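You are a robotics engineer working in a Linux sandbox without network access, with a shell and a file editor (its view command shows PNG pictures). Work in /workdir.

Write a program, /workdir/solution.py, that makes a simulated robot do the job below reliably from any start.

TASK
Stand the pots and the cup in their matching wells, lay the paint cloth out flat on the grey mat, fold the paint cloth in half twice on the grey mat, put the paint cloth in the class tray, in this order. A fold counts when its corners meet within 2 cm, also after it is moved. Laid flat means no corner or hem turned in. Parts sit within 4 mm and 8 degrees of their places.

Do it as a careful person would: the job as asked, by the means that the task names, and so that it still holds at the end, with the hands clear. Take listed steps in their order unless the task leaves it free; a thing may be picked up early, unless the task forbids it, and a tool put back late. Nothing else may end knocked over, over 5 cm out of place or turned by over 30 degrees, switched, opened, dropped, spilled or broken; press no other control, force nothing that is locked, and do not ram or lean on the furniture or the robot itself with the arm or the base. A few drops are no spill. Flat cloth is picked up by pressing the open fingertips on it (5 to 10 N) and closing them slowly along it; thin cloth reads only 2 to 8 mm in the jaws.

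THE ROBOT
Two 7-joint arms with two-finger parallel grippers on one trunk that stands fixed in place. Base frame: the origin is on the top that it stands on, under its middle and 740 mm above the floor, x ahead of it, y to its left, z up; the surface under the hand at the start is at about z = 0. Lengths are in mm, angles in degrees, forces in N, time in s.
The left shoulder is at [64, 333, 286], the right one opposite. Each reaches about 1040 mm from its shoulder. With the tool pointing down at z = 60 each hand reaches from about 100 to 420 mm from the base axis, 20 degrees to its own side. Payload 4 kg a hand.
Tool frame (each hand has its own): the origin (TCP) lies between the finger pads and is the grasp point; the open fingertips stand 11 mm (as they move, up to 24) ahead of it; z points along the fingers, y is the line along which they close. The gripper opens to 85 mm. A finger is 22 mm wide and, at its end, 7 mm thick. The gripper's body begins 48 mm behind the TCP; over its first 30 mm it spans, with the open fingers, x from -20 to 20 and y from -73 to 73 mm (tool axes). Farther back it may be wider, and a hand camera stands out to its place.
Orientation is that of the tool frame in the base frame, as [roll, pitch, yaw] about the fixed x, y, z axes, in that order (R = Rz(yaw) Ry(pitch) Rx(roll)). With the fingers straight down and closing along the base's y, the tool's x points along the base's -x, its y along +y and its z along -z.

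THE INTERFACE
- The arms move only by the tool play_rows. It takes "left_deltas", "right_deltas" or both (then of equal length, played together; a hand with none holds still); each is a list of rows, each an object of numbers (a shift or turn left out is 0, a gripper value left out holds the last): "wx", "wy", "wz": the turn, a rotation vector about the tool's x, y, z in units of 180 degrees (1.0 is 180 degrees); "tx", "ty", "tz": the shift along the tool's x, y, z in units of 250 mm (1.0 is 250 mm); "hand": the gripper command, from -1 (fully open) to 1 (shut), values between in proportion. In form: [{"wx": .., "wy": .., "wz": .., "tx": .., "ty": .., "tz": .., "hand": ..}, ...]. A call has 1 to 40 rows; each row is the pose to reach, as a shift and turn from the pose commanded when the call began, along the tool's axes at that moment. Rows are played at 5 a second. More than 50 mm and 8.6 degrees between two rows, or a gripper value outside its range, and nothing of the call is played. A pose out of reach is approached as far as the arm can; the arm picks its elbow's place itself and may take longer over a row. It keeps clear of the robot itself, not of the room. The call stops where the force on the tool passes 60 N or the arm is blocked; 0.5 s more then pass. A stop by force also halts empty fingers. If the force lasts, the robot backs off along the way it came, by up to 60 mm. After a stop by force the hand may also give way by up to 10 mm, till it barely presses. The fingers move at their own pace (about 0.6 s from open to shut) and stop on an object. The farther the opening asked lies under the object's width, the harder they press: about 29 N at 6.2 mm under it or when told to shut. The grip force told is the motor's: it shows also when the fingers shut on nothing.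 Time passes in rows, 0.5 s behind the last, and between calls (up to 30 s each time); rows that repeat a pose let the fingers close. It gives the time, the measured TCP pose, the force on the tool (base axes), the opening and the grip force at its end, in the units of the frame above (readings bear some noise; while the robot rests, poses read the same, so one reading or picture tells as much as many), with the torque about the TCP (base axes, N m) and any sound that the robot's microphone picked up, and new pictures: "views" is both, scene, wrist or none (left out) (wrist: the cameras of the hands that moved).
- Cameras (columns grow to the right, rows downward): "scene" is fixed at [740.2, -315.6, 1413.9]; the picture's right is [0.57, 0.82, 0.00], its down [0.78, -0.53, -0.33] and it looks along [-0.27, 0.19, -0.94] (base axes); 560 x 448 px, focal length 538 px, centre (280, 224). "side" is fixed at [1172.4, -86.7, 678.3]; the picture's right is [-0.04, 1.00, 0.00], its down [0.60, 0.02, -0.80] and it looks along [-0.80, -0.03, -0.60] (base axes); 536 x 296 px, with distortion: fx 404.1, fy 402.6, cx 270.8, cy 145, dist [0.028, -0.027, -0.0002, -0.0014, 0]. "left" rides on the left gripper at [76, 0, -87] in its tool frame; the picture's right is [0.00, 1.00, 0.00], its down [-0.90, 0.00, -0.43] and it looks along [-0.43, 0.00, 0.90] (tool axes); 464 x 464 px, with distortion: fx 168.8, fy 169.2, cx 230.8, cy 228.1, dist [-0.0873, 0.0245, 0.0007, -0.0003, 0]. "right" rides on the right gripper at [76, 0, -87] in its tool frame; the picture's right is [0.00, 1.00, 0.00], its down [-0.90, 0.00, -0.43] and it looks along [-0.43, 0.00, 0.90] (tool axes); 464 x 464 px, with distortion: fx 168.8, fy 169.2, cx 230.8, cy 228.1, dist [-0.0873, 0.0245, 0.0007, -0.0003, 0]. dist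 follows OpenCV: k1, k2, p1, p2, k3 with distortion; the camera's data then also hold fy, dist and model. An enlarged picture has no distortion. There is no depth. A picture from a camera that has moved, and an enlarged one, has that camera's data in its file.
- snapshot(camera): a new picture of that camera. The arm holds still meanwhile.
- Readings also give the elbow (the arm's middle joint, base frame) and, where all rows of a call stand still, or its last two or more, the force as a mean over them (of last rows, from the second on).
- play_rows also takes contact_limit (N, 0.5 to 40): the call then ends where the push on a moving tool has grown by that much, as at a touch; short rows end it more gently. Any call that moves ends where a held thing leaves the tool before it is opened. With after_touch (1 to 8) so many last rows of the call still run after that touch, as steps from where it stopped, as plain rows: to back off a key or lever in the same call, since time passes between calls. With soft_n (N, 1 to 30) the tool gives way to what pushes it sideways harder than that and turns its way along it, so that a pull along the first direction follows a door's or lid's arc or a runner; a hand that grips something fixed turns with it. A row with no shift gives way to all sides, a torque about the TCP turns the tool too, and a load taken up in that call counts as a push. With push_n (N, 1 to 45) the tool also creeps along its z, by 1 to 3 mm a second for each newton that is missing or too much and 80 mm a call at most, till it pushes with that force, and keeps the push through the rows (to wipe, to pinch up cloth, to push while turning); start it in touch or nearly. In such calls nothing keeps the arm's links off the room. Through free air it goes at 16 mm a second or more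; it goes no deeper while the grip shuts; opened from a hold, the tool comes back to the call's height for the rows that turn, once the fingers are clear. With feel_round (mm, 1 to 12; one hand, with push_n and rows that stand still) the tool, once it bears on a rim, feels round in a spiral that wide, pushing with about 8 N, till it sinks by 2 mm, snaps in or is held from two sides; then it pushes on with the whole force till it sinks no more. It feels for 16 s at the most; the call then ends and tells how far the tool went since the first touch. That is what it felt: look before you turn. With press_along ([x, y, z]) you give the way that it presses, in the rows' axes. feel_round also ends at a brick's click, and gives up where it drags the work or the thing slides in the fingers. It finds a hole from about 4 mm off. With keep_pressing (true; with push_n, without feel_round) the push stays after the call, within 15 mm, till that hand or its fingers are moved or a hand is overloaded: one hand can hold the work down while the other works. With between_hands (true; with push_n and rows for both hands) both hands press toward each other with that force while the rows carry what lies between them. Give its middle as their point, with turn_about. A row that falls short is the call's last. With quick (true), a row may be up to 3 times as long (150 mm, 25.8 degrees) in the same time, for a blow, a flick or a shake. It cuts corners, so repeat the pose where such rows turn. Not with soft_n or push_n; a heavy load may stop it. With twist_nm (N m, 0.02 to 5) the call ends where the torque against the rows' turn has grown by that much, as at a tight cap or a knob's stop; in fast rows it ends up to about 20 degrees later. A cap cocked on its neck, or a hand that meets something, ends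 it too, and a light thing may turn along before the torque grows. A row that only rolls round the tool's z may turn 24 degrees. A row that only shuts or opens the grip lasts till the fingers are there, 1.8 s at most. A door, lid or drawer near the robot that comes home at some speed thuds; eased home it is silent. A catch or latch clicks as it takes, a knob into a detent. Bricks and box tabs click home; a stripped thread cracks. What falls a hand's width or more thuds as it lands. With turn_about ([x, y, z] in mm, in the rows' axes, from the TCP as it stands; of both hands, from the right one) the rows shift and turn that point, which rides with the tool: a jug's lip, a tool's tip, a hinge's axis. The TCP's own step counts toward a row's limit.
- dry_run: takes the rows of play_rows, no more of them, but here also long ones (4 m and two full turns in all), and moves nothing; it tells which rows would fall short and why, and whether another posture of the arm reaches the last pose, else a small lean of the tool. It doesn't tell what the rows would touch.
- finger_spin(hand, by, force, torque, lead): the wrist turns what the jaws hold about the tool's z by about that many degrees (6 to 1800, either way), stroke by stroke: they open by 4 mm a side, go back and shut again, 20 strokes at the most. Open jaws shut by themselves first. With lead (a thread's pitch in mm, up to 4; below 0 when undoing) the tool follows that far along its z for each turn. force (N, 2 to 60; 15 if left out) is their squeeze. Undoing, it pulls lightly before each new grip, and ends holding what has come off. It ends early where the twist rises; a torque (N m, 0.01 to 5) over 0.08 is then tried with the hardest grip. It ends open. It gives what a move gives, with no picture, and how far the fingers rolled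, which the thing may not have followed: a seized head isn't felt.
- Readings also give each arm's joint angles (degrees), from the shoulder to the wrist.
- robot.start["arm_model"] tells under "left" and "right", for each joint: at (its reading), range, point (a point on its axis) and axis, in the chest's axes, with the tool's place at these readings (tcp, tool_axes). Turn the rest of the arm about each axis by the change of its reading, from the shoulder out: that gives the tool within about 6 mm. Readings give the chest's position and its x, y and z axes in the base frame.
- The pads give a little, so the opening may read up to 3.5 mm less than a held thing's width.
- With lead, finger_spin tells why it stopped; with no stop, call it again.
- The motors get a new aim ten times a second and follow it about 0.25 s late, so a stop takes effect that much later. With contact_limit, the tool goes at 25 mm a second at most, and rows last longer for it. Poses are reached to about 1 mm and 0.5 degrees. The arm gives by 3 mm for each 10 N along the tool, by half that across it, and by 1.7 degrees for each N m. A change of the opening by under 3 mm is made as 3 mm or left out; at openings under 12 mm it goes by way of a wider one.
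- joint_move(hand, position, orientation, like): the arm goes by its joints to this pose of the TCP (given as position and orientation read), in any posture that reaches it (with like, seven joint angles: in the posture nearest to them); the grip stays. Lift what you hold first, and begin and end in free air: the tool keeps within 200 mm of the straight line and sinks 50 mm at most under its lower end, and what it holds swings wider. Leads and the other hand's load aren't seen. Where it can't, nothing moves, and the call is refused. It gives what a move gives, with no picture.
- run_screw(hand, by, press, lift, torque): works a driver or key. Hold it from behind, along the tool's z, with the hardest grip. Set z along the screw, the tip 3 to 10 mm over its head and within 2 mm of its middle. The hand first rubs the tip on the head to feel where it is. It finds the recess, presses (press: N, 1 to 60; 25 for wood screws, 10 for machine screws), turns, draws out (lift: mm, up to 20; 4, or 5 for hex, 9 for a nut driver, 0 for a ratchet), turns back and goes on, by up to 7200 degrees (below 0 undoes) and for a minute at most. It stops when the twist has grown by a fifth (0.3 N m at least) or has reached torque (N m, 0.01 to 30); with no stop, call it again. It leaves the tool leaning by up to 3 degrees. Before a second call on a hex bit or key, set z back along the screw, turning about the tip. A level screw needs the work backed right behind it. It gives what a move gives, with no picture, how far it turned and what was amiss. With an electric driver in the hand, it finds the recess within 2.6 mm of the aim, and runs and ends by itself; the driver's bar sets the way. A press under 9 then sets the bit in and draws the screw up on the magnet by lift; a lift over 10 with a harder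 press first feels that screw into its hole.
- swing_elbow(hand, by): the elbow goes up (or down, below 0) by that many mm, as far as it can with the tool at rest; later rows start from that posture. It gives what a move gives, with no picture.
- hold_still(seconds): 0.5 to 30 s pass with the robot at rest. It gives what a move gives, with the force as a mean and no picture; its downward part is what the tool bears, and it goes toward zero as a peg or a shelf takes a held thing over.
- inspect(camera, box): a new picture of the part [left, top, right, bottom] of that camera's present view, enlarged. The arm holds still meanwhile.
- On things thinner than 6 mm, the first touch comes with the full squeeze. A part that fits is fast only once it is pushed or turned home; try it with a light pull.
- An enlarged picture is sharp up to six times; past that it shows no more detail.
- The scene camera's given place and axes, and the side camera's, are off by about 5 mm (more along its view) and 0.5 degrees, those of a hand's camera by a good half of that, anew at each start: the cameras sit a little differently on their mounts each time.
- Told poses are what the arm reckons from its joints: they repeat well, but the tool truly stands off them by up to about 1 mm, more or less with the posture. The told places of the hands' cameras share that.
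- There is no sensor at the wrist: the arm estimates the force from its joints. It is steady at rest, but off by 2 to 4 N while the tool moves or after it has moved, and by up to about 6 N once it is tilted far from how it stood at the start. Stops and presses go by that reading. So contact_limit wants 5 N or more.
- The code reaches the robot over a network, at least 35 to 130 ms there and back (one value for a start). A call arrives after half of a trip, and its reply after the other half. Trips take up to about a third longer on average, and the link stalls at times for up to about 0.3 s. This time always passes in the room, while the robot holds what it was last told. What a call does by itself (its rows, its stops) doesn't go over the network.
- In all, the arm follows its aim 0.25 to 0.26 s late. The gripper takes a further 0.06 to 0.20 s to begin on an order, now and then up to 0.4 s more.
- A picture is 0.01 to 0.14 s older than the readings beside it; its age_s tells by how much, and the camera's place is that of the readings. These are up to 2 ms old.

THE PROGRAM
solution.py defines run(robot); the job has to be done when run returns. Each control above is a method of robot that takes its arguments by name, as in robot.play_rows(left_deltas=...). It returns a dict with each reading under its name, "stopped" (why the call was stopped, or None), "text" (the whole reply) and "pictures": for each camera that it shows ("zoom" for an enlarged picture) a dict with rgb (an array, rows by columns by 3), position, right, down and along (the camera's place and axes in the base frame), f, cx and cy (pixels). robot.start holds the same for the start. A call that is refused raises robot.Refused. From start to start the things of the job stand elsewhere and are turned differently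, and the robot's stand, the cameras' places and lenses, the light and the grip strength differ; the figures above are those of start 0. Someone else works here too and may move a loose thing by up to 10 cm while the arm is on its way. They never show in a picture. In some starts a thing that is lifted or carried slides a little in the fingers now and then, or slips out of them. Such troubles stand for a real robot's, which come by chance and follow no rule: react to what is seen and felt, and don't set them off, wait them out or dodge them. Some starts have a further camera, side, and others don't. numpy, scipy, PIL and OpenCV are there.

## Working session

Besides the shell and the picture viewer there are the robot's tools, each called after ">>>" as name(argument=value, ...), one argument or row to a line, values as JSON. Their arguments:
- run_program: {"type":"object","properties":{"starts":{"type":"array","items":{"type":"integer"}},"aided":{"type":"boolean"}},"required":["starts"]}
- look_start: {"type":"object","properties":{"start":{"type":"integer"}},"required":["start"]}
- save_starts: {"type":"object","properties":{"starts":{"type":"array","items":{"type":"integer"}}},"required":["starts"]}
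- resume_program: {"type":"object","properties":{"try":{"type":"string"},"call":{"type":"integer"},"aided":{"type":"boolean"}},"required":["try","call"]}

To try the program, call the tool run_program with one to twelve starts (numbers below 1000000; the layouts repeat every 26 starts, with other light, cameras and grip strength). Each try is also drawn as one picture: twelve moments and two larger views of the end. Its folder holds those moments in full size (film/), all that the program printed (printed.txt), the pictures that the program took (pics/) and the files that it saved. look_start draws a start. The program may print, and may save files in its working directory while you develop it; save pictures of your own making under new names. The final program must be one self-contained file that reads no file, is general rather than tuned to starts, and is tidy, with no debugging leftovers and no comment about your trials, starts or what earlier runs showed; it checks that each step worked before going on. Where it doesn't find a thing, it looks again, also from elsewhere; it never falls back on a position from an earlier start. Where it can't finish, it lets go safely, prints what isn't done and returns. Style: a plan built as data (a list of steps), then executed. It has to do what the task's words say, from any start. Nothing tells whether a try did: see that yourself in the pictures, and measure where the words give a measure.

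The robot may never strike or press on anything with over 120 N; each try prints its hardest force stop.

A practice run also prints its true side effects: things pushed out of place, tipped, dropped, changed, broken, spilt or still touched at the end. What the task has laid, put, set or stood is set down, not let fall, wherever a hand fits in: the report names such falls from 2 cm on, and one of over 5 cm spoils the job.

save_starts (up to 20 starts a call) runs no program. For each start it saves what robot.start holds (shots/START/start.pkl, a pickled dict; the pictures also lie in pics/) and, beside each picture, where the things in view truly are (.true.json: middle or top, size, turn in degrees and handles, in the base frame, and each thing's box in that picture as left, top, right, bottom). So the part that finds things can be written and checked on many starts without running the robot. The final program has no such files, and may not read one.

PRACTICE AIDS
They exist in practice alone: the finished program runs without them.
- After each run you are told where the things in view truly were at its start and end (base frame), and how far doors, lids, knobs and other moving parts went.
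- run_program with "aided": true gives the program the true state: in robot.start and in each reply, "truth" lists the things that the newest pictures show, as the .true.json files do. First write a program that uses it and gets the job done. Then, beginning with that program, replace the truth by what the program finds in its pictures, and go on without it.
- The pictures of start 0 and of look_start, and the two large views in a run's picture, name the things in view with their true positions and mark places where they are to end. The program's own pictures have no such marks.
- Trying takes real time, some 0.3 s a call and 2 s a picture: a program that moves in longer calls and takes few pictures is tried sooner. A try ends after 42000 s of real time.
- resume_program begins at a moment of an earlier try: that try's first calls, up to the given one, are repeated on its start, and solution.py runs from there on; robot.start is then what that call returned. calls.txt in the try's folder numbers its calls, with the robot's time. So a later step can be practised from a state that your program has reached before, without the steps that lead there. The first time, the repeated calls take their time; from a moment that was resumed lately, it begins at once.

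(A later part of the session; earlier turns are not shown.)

```bash
cd /workdir; cat src/c_rigid.py; sed -n 1,135p runs/046_start119/log.txt | cut -c1-200 | grep -v "^  *call\|^$" | head -130
```

```text
Vessel = collections.namedtuple("Vessel", "name paint foot rim height profile mouth squeeze")
Lie = collections.namedtuple("Lie", "centre axis score")
POTS = [Vessel(paint + " pot", paint, 13.6, 14.7, 44.0, ((0.79, 0.80), (13.6, 14.7)), 0.0, 6.5)
        for paint in ("black", "blue", "red", "yellow", "white")]
CUP = Vessel("cup", "green", 18.0, 22.3, 60.0, ((0.0, 1.0), (18.0, 22.3)), 20.0, 4.8)
VESSELS = [CUP] + POTS
UP = np.array([0.0, 0.0, 1.0])
TABLE = ((-100.0, -640.0), (720.0, 540.0))


class Tray:
    """The class tray. Its own axes: u from the wells to the open part, v along the wells."""

    TOP, FLOOR = 20.0, 6.0
    DOTS = np.array([(-68.0, -51.8 + 38.0 * k) for k in range(5)])
    POT_WELLS = DOTS - (24.0, 0.0)
    CUP_WELL = np.array([-90.0, -93.4])
    BAY, BAY_SIZE = np.array([27.0, 0.0]), np.array([174.0, 234.0])

    def __init__(self, centre, yaw, paints):
        self.centre, self.yaw, self.paints = np.array(centre, float), float(yaw), list(paints)

    @property
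    def axes(self):
        return np.array([along(self.yaw), along(self.yaw + 90)])

    def place(self, uv):
        return self.centre + np.asarray(uv, float) @ self.axes

    def local(self, xy):
        return (np.asarray(xy, float)[..., :2] - self.centre) @ self.axes.T

    def holds(self, xy, margin=0.0):
        """Whether these places all lie in the tray's open part."""
        return bool((np.abs(self.local(xy) - self.BAY) < self.BAY_SIZE / 2 + margin).all())

    def well(self, vessel):
        return self.place(self.CUP_WELL if vessel is CUP else self.POT_WELLS[self.paints.index(vessel.paint)])

    def dots(self):
        return np.column_stack([self.place(self.DOTS), np.full(5, self.TOP)])


def find_tray(views):
    """The tray by its row of five painted wells and the dots beside them, or None."""
    grid = Grid((150, -700), (700, 0), 3.0)
    paints = [pot.paint for pot in POTS]
    wells, dots = {}, {}
    for paint in paints:
        wells[paint] = np.zeros(grid.x.shape, np.float32)
        dots[paint] = np.zeros(grid.x.shape, np.float32)
        for view in views:
            seen = view.paints[paint] * view.clear
            floor = view.sample(seen, grid.points(Tray.FLOOR + 2))
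            top = view.sample(seen, grid.points(Tray.TOP))
            wells[paint] += np.maximum(grid.ring_mean(floor, 9) - 2 * grid.ring_mean(floor, 26, 20), 0)
            dots[paint] += np.maximum(grid.ring_mean(top, 3.1) - 2 * grid.ring_mean(top, 12, 8), 0)
    best = (0.0, None)
    for yaw in np.arange(-45.0, 45.1, 2.5):
        axes = Tray((0, 0), yaw, paints).axes
        middle = Tray.POT_WELLS[2]

        def moved(image, uv):
            return ndimage.shift(image, -np.round((uv - middle) @ axes / grid.step), order=0)

        marks = np.array([[np.sqrt(moved(wells[p], well) + moved(dots[p], dot)) for p in paints]
                          for well, dot in zip(Tray.POT_WELLS, Tray.DOTS)])
        place, score = grid.peak(marks.max(axis=1).sum(axis=0))
        if score > best[0]:
            row, column = np.round(grid.cell(place)).astype(int)
            fit = marks[:, :, row, column]
            order = optimize.linear_sum_assignment(-fit)[1]
            if np.sort(fit[range(5), order])[1] > 0.35:
                best = (score, Tray(place - middle @ axes, yaw, [paints[k] for k in order]))
    return best[1]


def vessel_map(view, vessel, grid):
    """How well this vessel, standing at each place of the grid, matches the view."""
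    seen = view.paints[vessel.paint] * view.clear
    top = view.sample(seen, grid.points(vessel.height))
    body = view.sample(seen, grid.points(vessel.height / 2))
    inside = 0.75 * grid.ring_mean(top, vessel.rim - 2) + 0.25 * grid.ring_mean(body, vessel.foot - 4)
    beside = grid.ring_mean(top, vessel.rim + 12, vessel.rim + 4)
    sides = grid.ring_mean(body, vessel.rim + 30, vessel.rim + 20)
    sides += grid.ring_mean(view.sample(view.paints["teal"], grid.points(vessel.height)), 60, 20)
    return np.maximum(inside - 0.4 * beside - 1.5 * np.maximum(beside - 0.3, 0) - 2 * np.maximum(sides - 0.15, 0), 0)


def find_vessel(views, vessel, grid, barred):
    """The likeliest place of a standing vessel outside the barred circles, and how sure that is."""
    maps = [ndimage.maximum_filter(vessel_map(view, vessel, grid), 3) for view in views]
    looks = sum(view.sample(view.clear, grid.points(vessel.height)) for view in views)
    score = (np.max(maps, axis=0) + sum(maps)) / (1 + np.maximum(looks, 1))
    for x, y, radius in barred:
        score[np.hypot(grid.x - x, grid.y - y) < radius] = 0
    return grid.peak(cv2.blur(score, (3, 3)))


def find_dots(view, tray, reach):
    """The pixels of those of the tray's dots that show near where they are expected."""
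    found = {}
    for k, (dot, paint) in enumerate(zip(tray.dots(), tray.paints)):
        grid = Grid.around(dot, reach + 14, 0.5)
        points = grid.points(Tray.TOP)
        seen = view.sample(view.paints[paint] * view.clear, points)
        score = grid.ring_mean(seen, 3.0) - grid.ring_mean(seen, 8.0, 6.0)
        place, sure = grid.peak(score * (np.hypot(grid.x - dot[0], grid.y - dot[1]) < reach))
        if sure < 0.6:
            continue
        colour = view.sample(view.rgb, points)
        for _ in range(2):
            distance = np.hypot(grid.x - place[0], grid.y - place[1])
            wood = np.median(colour[(distance > 5.8) & (distance < 7.0)], axis=0)
            tint = np.median(colour[distance < 2.5], axis=0) - wood
            weight = ramp((colour - wood) @ tint / (tint @ tint), 0.25, 0.75) * (distance < 6.5)
            place = np.array([(weight * grid.x).sum(), (weight * grid.y).sum()]) / max(weight.sum(), 1e-6)
        if 35 < weight.sum() * grid.step ** 2 < 85:
            found[k] = view.pixels(at(place, Tray.TOP))
    return found


def fit_tray(tray, sightings, with_mount):
    """The tray that fits the dots seen, the camera's error on its mount, and the worst miss in pixels."""
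    def parts(x):
        return Tray(x[:2], x[2], tray.paints), (x[3:] if with_mount else np.zeros(6))

    def misses(x):
        fitted, error = parts(x)
        return np.concatenate([view.remounted(error).pixels(fitted.dots()[k]) - pixel
                               for view, dots in sightings for k, pixel in dots.items()])

    def cost(x):
        return np.concatenate([misses(x) / 0.25, parts(x)[1] / (3.0, 3.0, 3.0, 0.3, 0.3, 0.3)])

    x = optimize.least_squares(cost, [*tray.centre, tray.yaw] + [0.0] * 6 * with_mount, loss="soft_l1").x
    return *parts(x), float(np.abs(misses(x)).max())


def outline(view, vessel, centres, axes):
    """The pixels round the vessel for each of many poses, and which of them are in sight."""
    def rows(values):
        return np.broadcast_to(values, (len(centres), np.shape(values)[-1]))

    toward = view.position - centres
    level = (toward * axes).sum(axis=1, keepdims=True)
    distance = np.linalg.norm(toward - level * axes, axis=1, keepdims=True) + 1e-6
    front = (toward - level * axes) / distance
    level = level + vessel.height / 2
    ratio = (vessel.foot + (vessel.rim - vessel.foot) * level / vessel.height) / distance
    side = np.arccos(np.clip(ratio, -1, 1))
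    up, sweep = np.linspace(0.03, 0.97, 14), np.linspace(0.03, 0.97, 16)
    radius = np.interp(up, *vessel.profile)
    top_end = np.where(level > vessel.height, 2 * np.pi - side, -side)
    foot_end = np.where(level < 0, side - 2 * np.pi, side)
    parts = [(side + 0 * up, radius, up, ratio < 1),
             (side + (top_end - side) * sweep, vessel.rim + 0 * sweep, 1 + 0 * sweep, (ratio < 1) | (level > 0)),
             (-side + 0 * up, radius[::-1], up[::-1], ratio < 1),
             (-side + (foot_end + side) * sweep, vessel.foot + 0 * sweep, 0 * sweep, (ratio < 1) | (level < 0))]
    if vessel.mouth:
        parts.append((np.linspace(0, 6.0, 22), np.full(22, vessel.mouth), np.ones(22), level > vessel.height + 10))
    curves = []
    for angle, reach, share, shown in parts:
        angle, reach, share = (rows(values)[..., None] for values in (angle, reach, share))
        points = (centres[:, None] + (share - 0.5) * vessel.height * axes[:, None]
                  + reach * (np.cos(angle) * front[:, None] + np.sin(angle) * np.cross(axes, front)[:, None]))
        curves.append((view.pixels(points), shown))
    return curves


def agreement(view, vessel, centres, axes, width):
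    """How well the vessel's outline lies on edges of the view, with its paint inside, in each pose."""
    def read(image, pixels):
        pixels = pixels.astype(np.float32)
        return cv2.remap(image, pixels[..., 0], pixels[..., 1], cv2.INTER_LINEAR, borderValue=0)

    middle = view.pixels(centres)[:, None]
    paint, total, length = view.paints[vessel.paint], 0.0, 0.0
    for number, (pixels, shown) in enumerate(outline(view, vessel, centres, axes)):
        step = np.gradient(pixels, axis=1)
        size = np.linalg.norm(step, axis=2) + 1e-6
        normal = step[..., ::-1] * (1, -1) / size[..., None]
        normal *= width * np.sign((normal * (pixels - middle)).sum(axis=2, keepdims=True))
        inner, outer = pixels - normal, pixels + normal
        value = np.sqrt(np.linalg.norm(read(view.shade, inner) - read(view.shade, outer), axis=2))
        if number < 4:
            value += 0.25 * (read(paint, inner) + read(paint, (pixels + middle) / 2) - 2 * read(paint, pixels + 2 * normal))
        weight = size * shown
        total += (weight * np.where(read(view.clear, pixels) > 0.99, value, 0.45)).sum(axis=1)
        length += weight.sum(axis=1)
    return total / length


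def fit_vessel(views, vessel, centre, axis, spread, rounds=9):
    """The centre and axis that agree best with the views, near the given ones, and that agreement.

    spread tells how far to search: level, in height, and in the axis' direction."""
    chance = np.random.default_rng(0)
    for scale in 0.62 ** np.arange(rounds):
        centres = centre + chance.normal(size=(240, 3)) * (spread[0], spread[0], spread[1]) * scale
        axes = axis + chance.normal(size=(240, 3)) * spread[2] * scale
        axes /= np.linalg.norm(axes, axis=1, keepdims=True)
        score = np.mean([agreement(view, vessel, centres, axes, max(1.0, 3.5 * scale)) for view in views], axis=0)
        best = np.argsort(-score)[:8]
        centre, axis = centres[best].mean(axis=0), unit(axes[best].mean(axis=0))
    return Lie(centre, axis, float(score[best[0]]))


def lid_step(views, lie):
    """How much more a pot's outline steps out at the end its axis points to than at the other."""
    places = np.concatenate([first + np.arange(5.0) for first in (-19.5, -8.0, 4.0, 15.5)])
    shifts, radii = np.meshgrid(places, np.arange(10.5, 17.5, 0.2))
    steps = []
    for view, sign in itertools.product(views, (-1, 1)):
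        toward = view.position - lie.centre
        front = toward - (toward @ lie.axis) * lie.axis
        if norm(front) > 45:
            out = unit(sign * np.cross(lie.axis, unit(front)) + unit(front) * 14.0 / norm(front))
            shade = view.sample(view.shade, lie.centre + shifts[..., None] * lie.axis + radii[..., None] * out)
            edges = np.linalg.norm(np.gradient(shade, axis=0), axis=2).reshape(len(radii), 4, -1).mean(axis=2)
            found = radii[np.argmax(edges, axis=0), 0]
            steps += [found[3] - found[2], found[1] - found[0]]
    return float(np.sum([step for step in steps if abs(step) < 2]))


def fit_any_lie(views, vessel, near):
    """The pose of a vessel that may stand, lean or lie, from close views from several sides."""
    grid = Grid.around(near, 70, 2.0)

    def blob(z):
        seen = [view.sample(view.paints[vessel.paint] * view.clear, grid.points(z)) for view in views]
        place, score = grid.peak(sum(grid.ring_mean(s, vessel.rim + 3) - grid.ring_mean(s, 50, 38) for s in seen))
        return score, at(place, z)

    centre = max(map(blob, range(16, 90, 6)), key=lambda found: found[0])[1]
    ways = [UP, -UP] + [unit(at(along(a), rise)) for a in range(0, 360, 45) for rise in (0.0, 1.0)]
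    starts = [(centre, way) for way in ways] + [(centre - vessel.height / 3 * UP, UP)]
    fits = sorted((fit_vessel(views, vessel, *start, (8, 8, 0.25), 6) for start in starts), key=lambda fit: -fit.score)
    best = max((fit_vessel(views, vessel, fit.centre, sign * fit.axis, (1.5, 2, 0.08), 7)
                for fit in fits[:3] for sign in (1, -1)), key=lambda fit: fit.score)
    if not vessel.mouth and lid_step(views, best) < (0 if abs(best.axis[2]) < 0.9 else -1.5 * best.axis[2]):
        best = fit_vessel(views, vessel, best.centre, -best.axis, (1, 1, 0.05), 6)
    return best
VARIANT {'rounds': 30, 'cap': 7200, 'hin': 20, 'drag': 40, 'up': 20, 'hover': 6, 'hover2': 8, 'lz': 18, 'vend': 0, 'same': False}
     . t=5.0 R22 l:[400.0,540.6,330.1] F[-3,-2,-1] g85.1 q[-10,13,28,89,-6,80,69] r:[400.2,-254.0,313.4] F[1,0,2] g85.1 q[25,6,14,99,-1,75,-101] right left
     . t=7.3 R37 l:[400.2,539.6,330.2] F[-3,-1,0] g85.1 q[-10,13,28,89,-6,80,68] r:[240.0,-71.9,312.5] F[0,0,-1] g85.1 q[46,2,-9,104,0,74,-105] right left
survey cup [ 374. -139.] 0.98 [378.0, -140.0, 30.0]
survey red pot [140. -85.] 0.89 [135.0, -85.0, 22.0]
survey black pot [ 554. -118.] 1.15 [561.0, -119.0, 22.0]
survey yellow pot [  65. -100.] 0.77 [62.0, -104.0, 22.0]
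survey white pot [ 191. -307.] 0.9 [195.0, -310.0, 22.0]
survey blue pot [ 242. -154.] 0.96 [244.0, -156.0, 22.0]
     . t=11.8 R63 r:[423.9,-210.5,173.1] F[0,-1,0] g85.1 q[24,20,8,110,-4,51,-104] right
     . t=13.1 R71 r:[425.8,-207.9,102.8] F[-1,0,0] g85.1 q[24,27,8,115,-6,38,-103] right
     . t=16.8 R88 r:[351.0,-278.2,103.2] F[1,-1,0] g85.1 q[-1,20,-14,130,9,31,-24] right
     . t=20.4 R103 r:[409.3,-361.9,113.7] F[1,0,0] g85.1 q[-31,27,-34,120,24,40,61] right
tray [ 493.57 -312.76] -0.45 ['black', 'blue', 'red', 'yellow', 'white'] [ 1.91 -3.56 -2.8  -0.23 -0.38 -0.06] 0.30691284194193713
DONE find the tray and its wells 20.4
  try right 270 0 0 13 Goal(point=array([ 402.83807278, -405.44993755,   52.        ]), yaw=269.54718258335515, slope=0, in_well=True) 0.3
   dry: every row is in reach
     . t=23.6 R118 r:[374.2,-138.6,110.2] F[0,-2,-1] g61.2 q[5,30,-36,117,26,42,32] right
  sight cup 0.99 [ 375.9 -138.9   30. ] 1.1 [378.0, -140.0, 30.0]
     . t=24.5 R123 r:[375.3,-138.9,90.2] F[-1,-1,0] g61.2 q[6,32,-34,118,28,38,31] 
     . t=26.5 R130 r:[376.9,-138.8,59.4] F[-1,-2,1] g61.2 q[9,36,-30,119,32,33,27] 
     . t=27.5 R136 r:[375.7,-139.3,59.4] F[-2,0,1] g44.0 q[9,36,-30,119,32,33,27] 
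     . t=30.3 R156 r:[404.2,-405.7,88.6] F[0,1,0] g44.0 q[-39,31,-36,121,30,37,72] right
  over goal [ 402.8 -405.4   52. ] [404.0, -406.0, 59.0]
  dots [0.42 0.52 0.68 0.88]
     . t=32.7 R170 r:[403.5,-405.1,65.3] F[0,1,0] g44.0 q[-36,34,-32,122,33,32,69] 
       ! stopped in row 6 (right hand): the force on the tool changed by as much as was asked; the commanded pose now lies on the row's line, as far along as the tool got
     . t=33.5 R176 r:[403.5,-405.1,65.3] F[1,2,5] g44.0 q[-36,34,-32,122,33,32,69] 
  insert height 2.3
     . t=35.8 R186 r:[402.3,-404.9,123.3] F[0,0,1] g54.8 q[-42,27,-40,119,26,43,76] 
     . t=37.5 R195 r:[480.5,-364.5,112.4] F[0,-1,1] g54.8 q[-30,35,-36,106,28,48,68] right
  tray check 4 [[-0.4, 0.7], [0.0, 0.7]]
  seated? cup [-1.  1.] 0.78 [403.0, -406.0, 36.0]
STOOD cup 37.5 empty: [('black', 0.87), ('blue', 0.81), ('red', 0.7), ('yellow', 0.62), ('white', 0.47)]
DONE stand the cup in its well 37.5
  try right 270 0 0 13 Goal(point=array([ 401.16690306, -363.83543057,   36.        ]), yaw=269.54718258335515, slope=0, in_well=True) 0.0
   dry: every row is in reach
     . t=40.9 R208 r:[554.9,-118.7,95.5] F[0,0,2] g44.9 q[5,48,-32,83,28,57,46] right
  sight black pot 0.97 [ 559.3 -119.    22. ] 1.48 [561.0, -119.0, 22.0]
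     . t=41.8 R211 r:[558.7,-118.6,74.9] F[-3,0,2] g44.9 q[6,50,-31,83,28,55,46] 
     . t=43.8 R218 r:[559.6,-119.2,42.9] F[-2,0,1] g44.9 q[6,52,-31,84,31,52,44] 
     . t=45.3 R225 r:[559.5,-119.3,42.9] F[-2,-2,3] g29.7 q[6,52,-30,84,31,52,44] 
     . t=48.4 R243 r:[401.7,-364.3,72.3] F[1,-1,0] g29.7 q[-30,32,-33,123,32,33,63] right
  over goal [ 401.2 -363.8   36. ] [402.0, -365.0, 52.0]
  dots [0.38 0.3  0.24 0.26 0.35]
     . t=50.3 R253 r:[401.6,-364.1,48.9] F[1,-3,6] g29.7 q[-27,35,-29,125,36,28,60] 
  insert height 1.9
     . t=52.5 R263 r:[401.8,-363.8,107.1] F[0,0,1] g40.0 q[-34,28,-38,121,28,39,67] 
     . t=54.1 R269 r:[480.2,-364.6,112.0] F[-2,-2,1] g40.0 q[-30,35,-36,106,28,48,69] right
  tray check 4 [[-1.1, 0.6], [-0.0, 0.6]]
  seated? black pot [0.6 0.6] 1.34 [402.0, -364.0, 28.0]
STOOD black pot 54.1 empty: []
DONE stand the black pot in its well 54.1
  try right 270 -16 0 13 Goal(point=array([ 400.63912191, -325.01605085,   36.        ]), yaw=269.1318597195653, slope=0, in_well=True) 8.7
   dry: every row is in reach
     . t=57.8 R284 r:[241.3,-150.5,94.6] F[0,0,2] g45.1 q[30,29,-34,127,32,48,2] right
  sight blue pot 0.94 [ 242.4 -155.3   22. ] 1.42 [244.0, -156.0, 22.0]
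     . t=58.7 R287 r:[242.3,-151.5,74.7] F[0,0,0] g44.9 q[31,32,-32,128,35,45,0] 
     . t=60.7 R293 r:[242.5,-152.6,42.0] F[1,0,2] g44.9 q[35,36,-27,129,40,40,-6] 
     . t=62.3 R300 r:[242.9,-151.3,42.4] F[-2,0,1] g29.7 q[35,36,-28,129,40,39,-5] 
     . t=65.8 R318 r:[399.5,-321.5,73.9] F[1,1,-1] g29.7 q[-3,33,-25,122,45,43,32] right
  over goal [ 400.6 -325.    36. ] [399.0, -326.0, 54.0]
  dots [0.46 0.56 0.74 1.59]
     . t=68.0 R329 r:[401.4,-322.0,48.4] F[0,-1,1] g29.7 q[-1,36,-22,123,48,39,29] 
       ! stopped in row 6 (right hand): the force on the tool changed by as much as was asked; the commanded pose now lies on the row's line, as far along as the tool got
     . t=68.8 R333 r:[401.5,-321.7,48.3] F[2,-1,4] g29.7 q[-1,36,-22,123,48,40,29] 
  insert height 1.8
     . t=71.0 R342 r:[400.4,-320.8,107.1] F[1,1,0] g40.0 q[-6,29,-28,120,39,48,39] 
     . t=73.0 R349 r:[479.1,-365.0,112.4] F[1,-2,0] g40.0 q[-29,35,-36,107,27,47,69] right
     . t=75.8 R358 r:[479.4,-399.8,292.8] F[0,0,-2] g40.0 q[-39,22,-42,88,15,76,84] right
     . t=78.7 R367 r:[480.2,-366.3,112.5] F[0,1,2] g40.0 q[-30,35,-36,106,27,47,69] right
  seated? blue pot [-1.2  0.8] 1.3 [401.0, -326.0, 28.0]
STOOD blue pot 78.7 empty: []
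DONE stand the blue pot in its well 78.7
  try right 270 -8 0 13 Goal(point=array([ 402., -287.,   36.]), yaw=270.0, slope=0, in_well=True) 7.2
   dry: every row is in reach
     . t=83.5 R383 r:[138.0,-84.8,92.6] F[0,0,1] g44.9 q[47,26,-36,130,26,40,-13] right
  sight red pot 0.94 [133.4 -84.8  22. ] 1.3 [135.0, -85.0, 22.0]
     . t=84.6 R386 r:[133.8,-83.0,74.6] F[0,-1,0] g44.9 q[50,29,-34,131,29,36,-17] 
     . t=86.6 R394 r:[133.2,-83.3,43.1] F[1,0,2] g44.9 q[55,34,-28,133,35,30,-22] 
     . t=87.7 R396 r:[133.8,-82.9,43.4] F[1,-2,0] g29.7 q[54,33,-28,133,35,29,-22] 
     . t=91.7 R414 r:[401.6,-285.8,73.2] F[-1,0,0] g29.7 q[-7,32,-29,122,38,38,39] right
  over goal [ 402. -287.   36.] [401.0, -289.0, 52.0]
  dots [1.93 1.54]
     . t=93.5 R421 r:[401.7,-285.7,49.0] F[-1,0,6] g29.7 q[-4,35,-26,123,42,35,36] 
  insert height 2.13
     . t=96.0 R427 r:[401.3,-285.4,107.7] F[0,0,2] g40.0 q[-10,28,-33,120,33,44,44] 
     . t=98.0 R432 r:[481.8,-400.9,111.8] F[1,0,0] g40.0 q[-34,36,-36,105,28,48,74] right
  tray check 4 [[-3.3, -0.5], [-0.4, -0.5]]
  seated? red pot [ 0.9 -0.4] 1.22 [401.0, -288.0, 28.0]
STOOD red pot 98.0 empty: []
DONE stand the red pot in its well 98.0
  try right 240 -8 0 13 Goal(point=array([ 401.62718511, -249.07522124,   36.        ]), yaw=268.9045682963682, slope=0, in_well=True) 20.8
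   dry: every row is in reach
     . t=102.9 R445 r:[64.4,-98.9,94.2] F[0,0,2] g44.9 q[58,22,-34,135,15,34,-43] right
  sight yellow pot 0.94 [  60.  -102.9   22. ] 1.08 [62.0, -104.0, 22.0]
     . t=103.8 R448 r:[61.6,-101.7,75.0] F[2,0,2] g44.9 q[61,26,-31,137,18,29,-46] 
     . t=106.1 R456 r:[60.7,-100.2,42.7] F[1,-1,0] g44.9 q[66,31,-24,138,23,22,-51] 
     . t=107.6 R461 r:[61.0,-101.6,42.9] F[1,1,1] g29.7 q[67,31,-24,139,24,21,-51] 
     . t=111.6 R476 r:[401.7,-247.7,72.8] F[0,1,0] g29.7 q[-2,34,-31,120,38,41,32] right
  over goal [ 401.6 -249.1   36. ] [401.0, -249.0, 52.0]
  dots [1.01]
     . t=113.8 R484 r:[402.0,-247.4,48.8] F[0,-2,1] g29.7 q[0,37,-28,121,42,37,29] 
       ! stopped in row 6 (right hand): the force on the tool changed by as much as was asked; the commanded pose now lies on the row's line, as far along as the tool got
     . t=114.6 R487 r:[402.3,-247.2,48.7] F[-1,-4,6] g29.7 q[0,37,-28,120,42,38,29] 
  insert height 1.83
     . t=116.8 R495 r:[401.7,-247.5,107.2] F[0,1,0] g40.0 q[-5,30,-34,118,34,46,37] 
     . t=119.2 R502 r:[477.5,-402.6,112.2] F[0,0,-2] g40.0 q[-36,36,-38,106,29,48,73] right
  tray check 4 [[0.1, 0.2], [-0.1, 0.2]]
  seated? yellow pot [ 1.1 -0.1] 1.07 [402.0, -249.0, 28.0]
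STOOD yellow pot 119.2 empty: []
DONE stand the yellow pot in its well 119.2
  try right 220 -32 0 21 Goal(point=array([ 398.72129087, -401.04744165,   36.        ]), yaw=268.9045682963682, slope=0, in_well=True) 28.2
   dry: every row is in reach
     . t=122.8 R513 r:[199.5,-298.9,93.7] F[-1,-1,1] g44.9 q[9,31,-24,133,20,52,-10] right
  sight white pot 0.75 [ 194.1 -308.6   22. ] 0.92 [195.0, -310.0, 22.0]
     . t=123.7 R516 r:[202.7,-301.7,79.7] F[0,-1,1] g44.9 q[10,34,-22,133,22,50,-11] 
     . t=125.7 R526 r:[203.1,-301.2,47.8] F[0,1,0] g44.9 q[12,39,-19,134,25,44,-14] 
     . t=127.4 R545 r:[202.7,-301.3,47.8] F[0,-2,0] g29.7 q[12,39,-19,134,25,44,-14] 
     . t=130.4 R568 r:[399.2,-390.7,136.5] F[2,-1,1] g29.7 q[-3,29,-26,120,49,60,32] right
  over goal [ 398.7 -401.    36. ] [399.0, -402.0, 111.0]
  dots [1.05 0.95 3.13]
     . t=133.3 R580 r:[399.1,-390.5,91.9] F[2,-3,1] g29.7 q[0,35,-22,122,55,55,24] 
       ! stopped in row 11 (right hand): the force on the tool changed by as much as was asked; the commanded pose now lies on the row's line, as far along as the tool got
     . t=134.4 R586 r:[399.3,-389.7,91.8] F[0,0,2] g29.7 q[1,35,-22,122,55,55,24] 
       ! stopped in row 2 (right hand): the force on the tool changed by as much as was asked; the commanded pose now lies on the row's line, as far along as the tool got
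     . t=135.5 R591 r:[399.3,-390.1,91.6] F[0,-2,4] g29.7 q[1,35,-22,122,55,55,24] 
       ! stopped in row 2 (right hand): the force on the tool changed by as much as was asked; the commanded pose now lies on the row's line, as far along as the tool got
     . t=136.6 R596 r:[399.2,-390.2,91.6] F[0,-1,3] g29.7 q[1,35,-22,122,55,55,24] 
       ! stopped in row 2 (right hand): the force on the tool changed by as much as was asked; the commanded pose now lies on the row's line, as far along as the tool got
```

```bash
cd /workdir; ls runs/046_start119/pics | grep png | head -30 | tr '\n' ' '; cat src/b_camera.py; cat src/x_dev.py; cat src/e24.py; cat src/h_plan.py
```

```text
000_left.png 000_right.png 000_scene.png 000_side.png 001_left.png 001_right.png 002_left.png 002_right.png 004_right.png 005_right.png 007_right.png 008_right.png 011_right.png 016_right.png 021_right.png 024_right.png 029_right.png 033_right.png 035_right.png 040_right.png 046_right.png 047_right.png 048_right.png 051_right.png 056_right.png 060_right.png 063_right.png 068_right.png 073_right.png 076_right.png 
WOOD = np.array([166.0, 136.0, 97.0])


def ramp(value, zero, one):
    return np.clip((value - zero) / (one - zero), 0.0, 1.0)


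class View:
    """One picture with its camera."""

    def __init__(self, picture, gap=None):
        self.rgb = np.asarray(picture["rgb"]).astype(np.float32)
        self.position = np.array(picture["position"], float)
        self.axes = np.array([picture["right"], picture["down"], picture["along"]], float)
        self.focal = np.array([picture["f"], picture.get("fy") or picture["f"]], float)
        self.centre = np.array([picture["cx"], picture["cy"]], float)
        self.dist = np.array(picture["dist"] if picture.get("dist") is not None else np.zeros(5), float)
        self.clear = np.ones(self.rgb.shape[:2], np.float32)
        if gap is not None:
            self.clear[self.fingers(gap)] = 0

    def fingers(self, gap):
        """The part of a hand camera's picture that its own gripper covers at this opening."""
        rows, columns = np.indices(self.rgb.shape[:2])
        across = np.abs(columns - self.centre[0]) / self.focal[0]
        pad = gap / 252.0
        edge = np.interp(across, (pad - 0.03, pad - 0.02, pad + 0.11, pad + 0.25, pad + 0.5, 1.4),
                         (0.6, 0.08, 0.08, 0.31, 0.35, 0.85))
        return (rows - self.centre[1]) / self.focal[1] > edge

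    def remounted(self, error):
        """This view with the camera shifted (mm) and turned (degrees) along its own axes."""
        view = copy.copy(self)
        view.position = self.position + error[:3] @ self.axes
        view.axes = Rotation.from_rotvec(error[3:], degrees=True).as_matrix().T @ self.axes
        return view

    def pixels(self, points):
        """Where points of the base frame show; far outside for points behind the camera."""
        local = (np.asarray(points, float) - self.position) @ self.axes.T
        depth = np.maximum(local[..., 2], 1e-3)
        x, y = local[..., 0] / depth, local[..., 1] / depth
        r2 = np.minimum(x * x + y * y, 9.0)
        k1, k2, p1, p2, k3 = self.dist
        radial = 1 + r2 * (k1 + r2 * (k2 + r2 * k3))
        bent = np.stack([x * radial + 2 * p1 * x * y + p2 * (r2 + 2 * x * x),
                         y * radial + p1 * (r2 + 2 * y * y) + 2 * p2 * x * y], -1)
        return np.clip(bent * self.focal + self.centre - 0.5, -5000, 5000)

    def sample(self, image, points):
        """The image's values at a two-dimensional array of points, 0 where they don't show."""
        pixels = self.pixels(points).astype(np.float32)
        return cv2.remap(image, pixels[..., 0], pixels[..., 1], cv2.INTER_LINEAR, borderValue=0)

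    def shade(self):
        return np.log(self.rgb + 20.0)

    def tones(self):
        """Logarithms of red and of blue over green, and of the brightness, balanced on the wood."""
        rgb = cv2.GaussianBlur(self.rgb, (0, 0), 0.6) + 6.0
        table = Grid((0, -500), (620, 300), 8.0).points()
        seen = self.sample(rgb, table)[self.sample(self.clear, table) > 0.99]
        red, blue = seen[:, 0] / seen[:, 1], seen[:, 2] / seen[:, 1]
        wood = seen[(red > 1.08) & (red < 1.45) & (blue > 0.55) & (blue < 0.83)]
        if len(wood) > 100:
            rgb = rgb * ((WOOD + 6.0) / np.median(wood, axis=0)).astype(np.float32)
        r, g, b = np.log(rgb).transpose(2, 0, 1)
        return r - g, b - g, g - np.float32(math.log(WOOD[1] + 6.0))

    def paints(self):
        """For each paint, how much each pixel looks like it."""
        red, blue, light = self.tones
        level = np.clip(128 + 80 * light * self.clear, 0, 255).astype(np.uint8)
        light = light - np.clip((cv2.medianBlur(level, 121) - np.float32(128)) / 80, -0.6, 0.3)
        plain = ramp(np.abs(red), 0.17, 0.10) * ramp(blue, -0.24, -0.15) * ramp(blue, 0.30, 0.20)
        dull = ramp(red, -0.17, -0.10) * ramp(red, 0.40, 0.30) * ramp(blue, -0.48, -0.38) * ramp(blue, 0.30, 0.20)
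        return {"white": plain * ramp(blue, -0.13, -0.07) * ramp(light, 0.12, 0.32),
                "black": np.maximum(plain * ramp(light, -0.15, -0.30), dull * ramp(light, -0.55, -0.80)),
                "yellow": ramp(red, 0.26, 0.16) * ramp(red, -0.20, -0.12) * ramp(blue + red, -0.30, -0.44),
                "red": ramp(red, 0.48, 0.70),
                "blue": ramp(blue, 0.22, 0.42),
                "green": ramp(red, -0.12, -0.25) * ramp(blue, -0.02, -0.12),
                "teal": ramp(red, -0.35, -0.55) * ramp(blue, -0.15, -0.08) * ramp(blue, 0.35, 0.25),
                "beige": (ramp(red, 0.15, 0.10) * ramp(red, -0.06, -0.02) * ramp(blue, -0.06, -0.10)
                          * ramp(blue, -0.45, -0.38))}


class Grid:
    """A level raster in the base frame: rows run along x, columns along y."""

    def __init__(self, low, high, step):
        self.low, self.step = np.array(low, float), step
        self.x, self.y = np.meshgrid(np.arange(low[0], high[0], step), np.arange(low[1], high[1], step), indexing="ij")

    @classmethod
    def around(cls, centre, radius, step):
        return cls(np.asarray(centre)[:2] - radius, np.asarray(centre)[:2] + radius, step)

    def points(self, z=0.0):
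        return np.stack([self.x, self.y, np.full(self.x.shape, float(z))], -1)

    def place(self, cells):
        return self.low + np.asarray(cells, float) * self.step

    def cell(self, xy):
        return (np.asarray(xy, float)[..., :2] - self.low) / self.step

    def peak(self, score):
        cell = np.unravel_index(np.argmax(score), score.shape)
        return self.place(cell), float(score[cell])

    def ring_mean(self, image, outer, inner=-1.0):
        reach = int(outer / self.step)
        distance = np.hypot(*np.mgrid[-reach:reach + 1, -reach:reach + 1]) * self.step
        kernel = ((distance <= outer) & (distance > inner)).astype(np.float32)
        return cv2.filter2D(image, -1, kernel / kernel.sum(), borderType=cv2.BORDER_CONSTANT)

import time
T0 = time.time()
def log(*a):
    with open('log.txt', 'a') as f: print(*a, file=f)
def thing(r, name):
    return [t for t in (r.get('truth') or []) if t['name'].startswith(name)]
def true_xy(g, v):
    t = thing(g.now, v.paint + ' ')
    return t[0]['centre'] if t else ''
def trace(g, hands, tag=''):
    L = g.now; g.n = getattr(g, 'n', 0) + 1
    log(f"     .{tag} t={L['t']} R{time.time()-T0:.0f}", *[f"{h[0]}:{L[h+'_position']} F{[round(v) for v in L[h+'_ft_force']]} g{L[h+'_finger_gap']} q{[round(v) for v in L[h+'_joint angles']]}".replace(', ',',') for h in hands], ' '.join(L.get('pictures') or {}))
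    for l in L['text'].split('\n'):
        if not l.startswith(('t:', 'left_', 'right_', 'chest', 'left joints', 'right joints')): log('       !', l[:220])
def truth(g, r=None, quiet=False):
    t = thing(r or g.now, 'paint cloth')
    if not t:
        t = thing(g.call('snapshot', camera='scene'), 'paint cloth')
    if t:
        t = t[0]; g.open = t.get('lies_open')
        if not quiet: log('  TRUE cloth', {k: v for k, v in t.items() if k not in ('name', 'box', 'corners')})
        return np.array(t['own_corners']), np.array(t['centre'])
V = dict(rounds=30, cap=6000, hin=20, drag=38, up=20, hover=5.5, hover2=7, lz=18, vend=0, same=False)
def short_truth(g, r=None):
    t = thing(r or g.now, 'paint cloth')
    if t: g.C = np.array(t[0]['own_corners']); g.open = t[0].get('lies_open')
    return (str(np.array(t[0]['own_corners']).round().astype(int).tolist()).replace(' ', ''), t[0].get('lies_open')) if t else None
def overtime():
    if time.time() - T0 > V.get('cap', 3000): raise Trouble('time')
def peek(W, tag, target=None, r=110):
    if target is not None and V.get('cams') and tag not in V.get('skip', ()):
        pics(W.rig, tag, target, r, V['cams'].get(tag, V['cams'][None]))
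    elif V.get('peek', True):
        r = W.rig.call('snapshot', camera='scene'); log('PEEK', tag, r.get('t'), short_truth(W.rig, r))
    overtime()
def report(W, sight, hand):
    g = W.rig; g.k = getattr(g, 'k', 0) + 1; T = short_truth(g); C = g.C[:, :2] if T else np.zeros((4, 2))
    log('SIGHT', g.k, hand, g.now['t'], T, [(int(np.argmin(np.linalg.norm(C - k.xy, axis=1))), round(float(np.min(np.linalg.norm(C - k.xy, axis=1)))), k.side, round(k.score, 2), round(k.tip, 1)) for k in sight.corners])
    G = sight.grid; im = np.ascontiguousarray(sight.picture.astype(np.uint8)); px = lambda p: tuple(int(round(x)) for x in G.cell(p)[::-1])
    for k in sight.corners:
        cv2.line(im, px(k.place(-5, -5)), px(k.place(55, -5)), (0, 255, 0), 1); cv2.line(im, px(k.place(-5, -5)), px(k.place(-5, 80)), (0, 255, 0), 1)
    for k, p in enumerate(C): cv2.circle(im, px(p), 4, [(0, 255, 0), (0, 255, 255), (0, 0, 255), (255, 0, 255)][k], 1)
    cv2.imwrite('sight%02d.png' % g.k, im[::-1, ::-1, ::-1])
    overtime()
def mismatch(g):
    if not hasattr(g, 'C'): return None
    C = g.C[:, :2]
    return round(norm(C[0] - C[1])), round(norm(C[2] - C[3])), round(max(norm(p - q) for p in C for q in C))
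STARTS = [122, 125, 104, 106, 107, 113, 114, 115, 116, 118, 119, 123]
TENTS = [dict(drag=34, hover=4.5, hover2=4.5), dict(drag=40, hover=6, hover2=8), dict(drag=46, hover=7, hover2=12)]
def run(robot):
    S = int(re.search(r'start(\d+)', os.getcwd())[1]); k = STARTS.index(S)
    V.update(cap=7200, rounds=30, same=bool(k % 2), **TENTS[k % 3]); log('VARIANT', V)
    V['cams'] = {None: ('scene',), 'foldlift': ('left',)}; V['skip'] = ('tent', 'shut', 'trayturn', 'traywall')
    rig = Rig(robot); pots = PotWork(rig); W = ClothWork(rig, pots)
    try:
        plan = make_plan(pots, W); n = [s.what for s in plan].index('lay the cloth flat on the mat')
        execute(plan, W)
        while time.time() - T0 < 5800:
            log('AGAIN', rig.now['t'], corners(rig).round().tolist()); V.update(same=not V['same']); execute(plan[n:], W)
        W.withdraw()
    except Exception as e:
        import traceback; log(traceback.format_exc())
    log('END', rig.now['t'], round(time.time() - T0))


Step = collections.namedtuple("Step", "what do check builds_on_last", defaults=(None, False))
SETBACKS = 8


def make_plan(pots, cloth):
    """The job's steps. One with no check of its own goes on till it sees that it is done."""
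    return [Step("find the tray and its wells", pots.find_wells),
            *[Step(f"stand the {vessel.name} in its well", functools.partial(pots.stand, vessel)) for vessel in VESSELS],
            Step("find the grey mat", cloth.find_mat),
            Step("lay the cloth flat on the mat", cloth.lay_flat),
            Step("fold the cloth once", cloth.fold_once, cloth.is_folded_once, True),
            Step("fold the cloth a second time", cloth.fold_twice, cloth.is_folded_twice, True),
            Step("put the cloth in the tray", cloth.put_in_tray, cloth.is_in_tray, True),
            Step("see that the pots and the cup still stand in their wells", pots.restand)]


def worked(step, cloth):
    try:
        step.do()
        return step.check is None or step.check()
    except Mishap as mishap:
        log("MISHAP", mishap)  #D
        cloth.let_go()
        return False


def execute(plan, cloth):
    """Does the steps in turn. After a setback it goes back to the last step whose result still holds."""
    index = setbacks = 0
    try:
        while index < len(plan):
            if worked(plan[index], cloth):
                log("DONE", plan[index].what, cloth.rig.now["t"])  #D
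                index += 1
                continue
            setbacks += 1
            log("SETBACK", plan[index].what, cloth.rig.now["t"])  #D
            if setbacks > SETBACKS:
                raise Trouble("too many setbacks")
            while plan[index].builds_on_last and not (plan[index - 1].check and plan[index - 1].check()):
                index -= 1
    except (Trouble, Mishap) as trouble:
        print(f"Stopped: {trouble}. Not done:", "; ".join(step.what for step in plan[index:]))
        log("TROUBLE", trouble)  #D


def run(robot):
    rig = Rig(robot)
    pots = PotWork(rig)
    cloth = ClothWork(rig, pots)
    try:  #D
        execute(make_plan(pots, cloth), cloth)
    except Exception:  #D
        import traceback; log(traceback.format_exc())  #D
    cloth.withdraw()
    log("END", rig.now["t"], round(time.time() - T0))  #D
```

```bash
cd /workdir; python3 - <<'E'
import cv2,numpy as np
ims=[cv2.imread(f'runs/046_start119/pics/{n}_right.png') for n in ('033','046','047','048')]
cv2.imwrite('v/a.png',np.vstack([np.hstack(ims[:2]),np.hstack(ims[2:])]))
E
cat src/a_motion.py
```

```text
import collections
import copy
import functools
import itertools
import math

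import cv2
import numpy as np
from scipy import ndimage, optimize
from scipy.spatial.transform import Rotation

HANDS = ("left", "right")
SHOULDER = {"left": np.array([60.0, 330.0, 286.0]), "right": np.array([60.0, -330.0, 286.0])}
UPPER_ARM, FOREARM, WRIST_TO_TCP = 421.0, 314.0, 309.5
FINGERS_DOWN = np.diag([-1.0, 1.0, -1.0])
FULL_GAP = 85.0
ROWS_PER_S = 5


def norm(v):
    return float(np.linalg.norm(v))


def unit(v):
    v = np.asarray(v, float)
    return v / max(norm(v), 1e-9)


def heading(v):
    return math.degrees(math.atan2(v[1], v[0]))


def along(degrees):
    return np.array([math.cos(math.radians(degrees)), math.sin(math.radians(degrees))])


def cross(a, b):
    return np.array([a[1] * b[2] - a[2] * b[1], a[2] * b[0] - a[0] * b[2], a[0] * b[1] - a[1] * b[0]])


def wrap(degrees):
    return (degrees + 180.0) % 360.0 - 180.0


def at(xy, z):
    return np.array([xy[0], xy[1], z], float)


def tip_ahead(gap):
    """How far the fingertips stand ahead of the TCP at this opening."""
    return 24.3 - 57.2 * (1 - math.sqrt(1 - (gap / 114.3 - 0.09) ** 2))


class Pose:
    """A tool pose: the fingers point down, turned by yaw, then leant over.

    At yaw 0 the jaws close along y and the camera is on the -x side. Yaw is not wrapped, so
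    that it also tells how the wrist is wound. lean is a level vector in degrees that points
    to where the wrist leans."""

    def __init__(self, p, yaw, lean=(0.0, 0.0)):
        self.p, self.yaw, self.lean = np.array(p, float), float(yaw), np.array(lean, float)

    def axes(self):
        tilt = cv2.Rodrigues(np.radians([-self.lean[1], self.lean[0], 0.0]))[0]
        return tilt @ cv2.Rodrigues(np.radians([0.0, 0.0, self.yaw]))[0] @ FINGERS_DOWN

    def but(self, p=None, z=None, yaw=None, lean=None):
        p = self.p if p is None else p
        return Pose(p if z is None else at(p, z), self.yaw if yaw is None else yaw,
                    self.lean if lean is None else lean)

    def shifted(self, by):
        return self.but(p=self.p + by)

    def toward(self, other, share):
        return Pose(self.p + (other.p - self.p) * share, self.yaw + (other.yaw - self.yaw) * share,
                    self.lean + (other.lean - self.lean) * share)


def azimuth(hand, pose):
    return heading(pose.p - WRIST_TO_TCP * pose.axes[:, 2] - SHOULDER[hand])


def wound(hand, pose):
    """The same pose, with the winding of the yaw that the wrist's range allows."""
    base = azimuth(hand, pose)
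    return pose.but(yaw=base + (pose.yaw - base) % 360.0)


def posture(hand, pose):
    """Joint angles with the elbow up, and the degrees to spare at the tightest joint."""
    axes = pose.axes
    tool = axes[:, 2]
    reach = pose.p - WRIST_TO_TCP * tool - SHOULDER[hand]
    span = norm(reach)
    cosine = (span ** 2 - UPPER_ARM ** 2 - FOREARM ** 2) / (2 * UPPER_ARM * FOREARM)
    if abs(cosine) >= 1:
        return None, -abs(span - 490.0) / 5
    elbow = math.acos(cosine)
    shoulder = math.acos(reach[2] / span) - math.atan2(FOREARM * math.sin(elbow), UPPER_ARM + FOREARM * cosine)
    out = unit(at(reach, 0))
    side = cross([0, 0, 1], out)
    fore = out * math.sin(shoulder + elbow) + at((0, 0), math.cos(shoulder + elbow))
    hinge = unit(cross(fore, tool))
    twist = math.degrees(math.atan2(cross(side, hinge) @ fore, side @ hinge))
    bend = math.degrees(math.acos(np.clip(fore @ tool, -1, 1)))
    roll = math.degrees(math.atan2(cross(hinge, -axes[:, 1]) @ tool, -hinge @ axes[:, 1]))
    expected = heading(out) + 180.0 - pose.yaw
    roll = expected + wrap(roll - expected)
    sign = 1 if hand == "left" else -1
    joints = [-sign * heading(out), math.degrees(shoulder), 0.0, math.degrees(elbow), sign * twist, bend, sign * roll]
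    spare = min(145 - joints[3], joints[3] - 12, 117 - bend, bend, 175 - abs(roll), 175 - abs(twist))
    return joints, spare


def swing(hand, start, end):
    """Poses from start to end that take the wrist round the arm's base, with the lean turning along."""
    def polar(pose):
        wrist = (pose.p - WRIST_TO_TCP * pose.axes[:, 2] - SHOULDER[hand])[:2]
        lean = [pose.lean @ along(pose.yaw), pose.lean @ along(pose.yaw + 90)]
        return np.array([norm(wrist), heading(wrist), pose.p[2], pose.yaw, *lean])

    a, b = polar(start), polar(end)
    count = 1 + int(max(abs(b[1] - a[1]) / 15, abs(b[3] - a[3]) / 40))
    poses = []
    for k in range(1, count + 1):
        radius, bearing, z, yaw, ahead, aside = a + (b - a) * k / count
        pose = Pose((0, 0, 0), yaw, ahead * along(yaw) + aside * along(yaw + 90))
        wrist = SHOULDER[hand][:2] + radius * along(bearing)
        poses.append(pose.but(p=wrist + WRIST_TO_TCP * pose.axes[:2, 2], z=z))
    return poses


class Trouble(Exception):
    """A step that can't be done."""


class Rig:
    """Moves the two arms through poses in the base frame."""

    def __init__(self, robot):
        self.robot = robot
        self.now = robot.start
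        self.aim = {}
        self.mount = {hand: np.zeros(6) for hand in HANDS}

    def call(self, name, **arguments):
        reply = getattr(self.robot, name)(**arguments)
        if "left_position" in reply:
            self.now = reply
        return reply

    def pose(self, hand):
        axes = Rotation.from_euler("xyz", self.now[hand + "_orientation"], degrees=True).as_matrix()
        up = -axes[:, 2]
        pose = Pose(self.now[hand + "_position"], 0.0, unit(up[:2]) * math.degrees(math.acos(min(up[2], 1.0))))
        yaw = heading((pose.axes @ FINGERS_DOWN).T @ -axes[:, 0])
        roll = self.now[hand + "_joint angles"][6] * (1 if hand == "left" else -1)
        expected = azimuth(hand, pose.but(yaw=yaw)) + 180.0 - roll
        return pose.but(yaw=expected + wrap(yaw - expected))

    def gap(self, hand):
        return self.now[hand + "_finger_gap"]

    def origin(self, hand):
        """The commanded pose: the reading, unless the hand was left pressing on something."""
        return self.aim.get(hand) or self.pose(hand)

    def rows(self, hand, track):
        start = self.origin(hand)
        back = start.axes.T
        rows = []
        for pose, gap in track:
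            shift = back @ (pose.p - start.p) / 250.0
            turn = Rotation.from_matrix(back @ pose.axes).as_rotvec() / math.pi
            row = dict(zip(("tx", "ty", "tz", "wx", "wy", "wz"), map(float, [*shift, *turn])))
            if gap is not None:
                row["hand"] = float(np.clip(1 - 2 * gap / FULL_GAP, -1, 1))
            rows.append(row)
        return rows

    def play(self, tracks, pressing=False, **options):
        """Plays a (pose, gap) for each row; returns why it was stopped, or None."""
        for first in range(0, len(next(iter(tracks.values()))), 40):
            parts = {hand: track[first:first + 40] for hand, track in tracks.items()}
            reply = self.call("play_rows", **{h + "_deltas": self.rows(h, t) for h, t in parts.items()}, **options)
            for hand, part in parts.items():
                self.aim[hand] = part[-1][0] if pressing and not reply["stopped"] else None
            trace(self, tracks)  #D
            if reply["stopped"]:
                return reply["stopped"]
        return None

    def tracks(self, ways, speed, gap=None, turn_rate=40.0):
        """Rows through each hand's list of poses, with the hands in step."""
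        here = {hand: self.origin(hand) for hand in ways}
        tracks = {hand: [] for hand in ways}
        for stage in zip(*ways.values()):
            goal = dict(zip(ways, stage))
            seconds = max(max(norm(goal[h].p - here[h].p) / speed,
                              math.hypot(goal[h].yaw - here[h].yaw, norm(goal[h].lean - here[h].lean)) / turn_rate)
                          for h in ways)
            count = max(1, math.ceil(seconds * ROWS_PER_S))
            for hand in ways:
                tracks[hand] += [(here[hand].toward(goal[hand], (k + 1) / count), gap) for k in range(count)]
            here = goal
        return tracks

    def move(self, ways, speed=220.0, gap=None, rest=0, **options):
        ways = {hand: way if isinstance(way, list) else [way] for hand, way in ways.items()}
        tracks = self.tracks(ways, speed, gap)
        return self.play({hand: track + track[-1:] * rest for hand, track in tracks.items()}, **options)

    def jump(self, hand, pose, like=None):
        """Goes by the joints to a pose, with the elbow up."""
        self.call("joint_move", hand=hand, position=[float(v) for v in pose.p],
                  orientation=[float(v) for v in Rotation.from_matrix(pose.axes).as_euler("xyz", degrees=True)],
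                  like=[float(v) for v in (like or posture(hand, pose)[0])])
        self.aim[hand] = None

    def reset_elbow(self, hand, pose, limit=22):
        """If the elbow has wandered to the side, goes to a pose in free air with it up again."""
        if abs(self.now[hand + "_joint angles"][2]) < limit:
            return False
        here = self.pose(hand)
        self.move({hand: here.but(z=max(here.p[2], 220))})
        try:
            self.jump(hand, pose)
        except self.robot.Refused as why:
            log("   jump refused", why)  #D
            return False
        trace(self, [hand], "elbow")  #D
        return True

    def reachable(self, ways):
        """Whether the robot itself finds every pose of these ways in reach and clear of its body."""
        rows = {hand + "_deltas": self.rows(hand, [(pose, None) for pose in way]) for hand, way in ways.items()}
        try:
            text = self.call("dry_run", **rows)["text"]
            log("   dry:", text[:150])  #D
            return "fall short" not in text
        except self.robot.Refused as why:
            log("   dry refused", why)  #D
            return False

    def view(self, camera):
        """The camera's picture from the last call, or else a new one."""
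        picture = (self.now.get("pictures") or {}).get(camera)
        return self.as_view(camera, picture or self.call("snapshot", camera=camera)["pictures"][camera])

    def as_view(self, camera, picture):
        return View(picture, self.gap(camera)).remounted(self.mount[camera]) if camera in HANDS else View(picture)

    def zoom(self, camera, centre, radius):
        """An enlarged picture of a circle on the table."""
        view = self.view(camera)
        pixels = view.pixels([at(centre + radius * along(turn), 0) for turn in range(0, 360, 30)])
        size = view.rgb.shape[1::-1]
        box = np.clip([pixels.min(axis=0), pixels.max(axis=0)], 0, size).round().astype(int).ravel().tolist()
        return self.as_view(camera, self.call("inspect", camera=camera, box=box)["pictures"]["zoom"])
```

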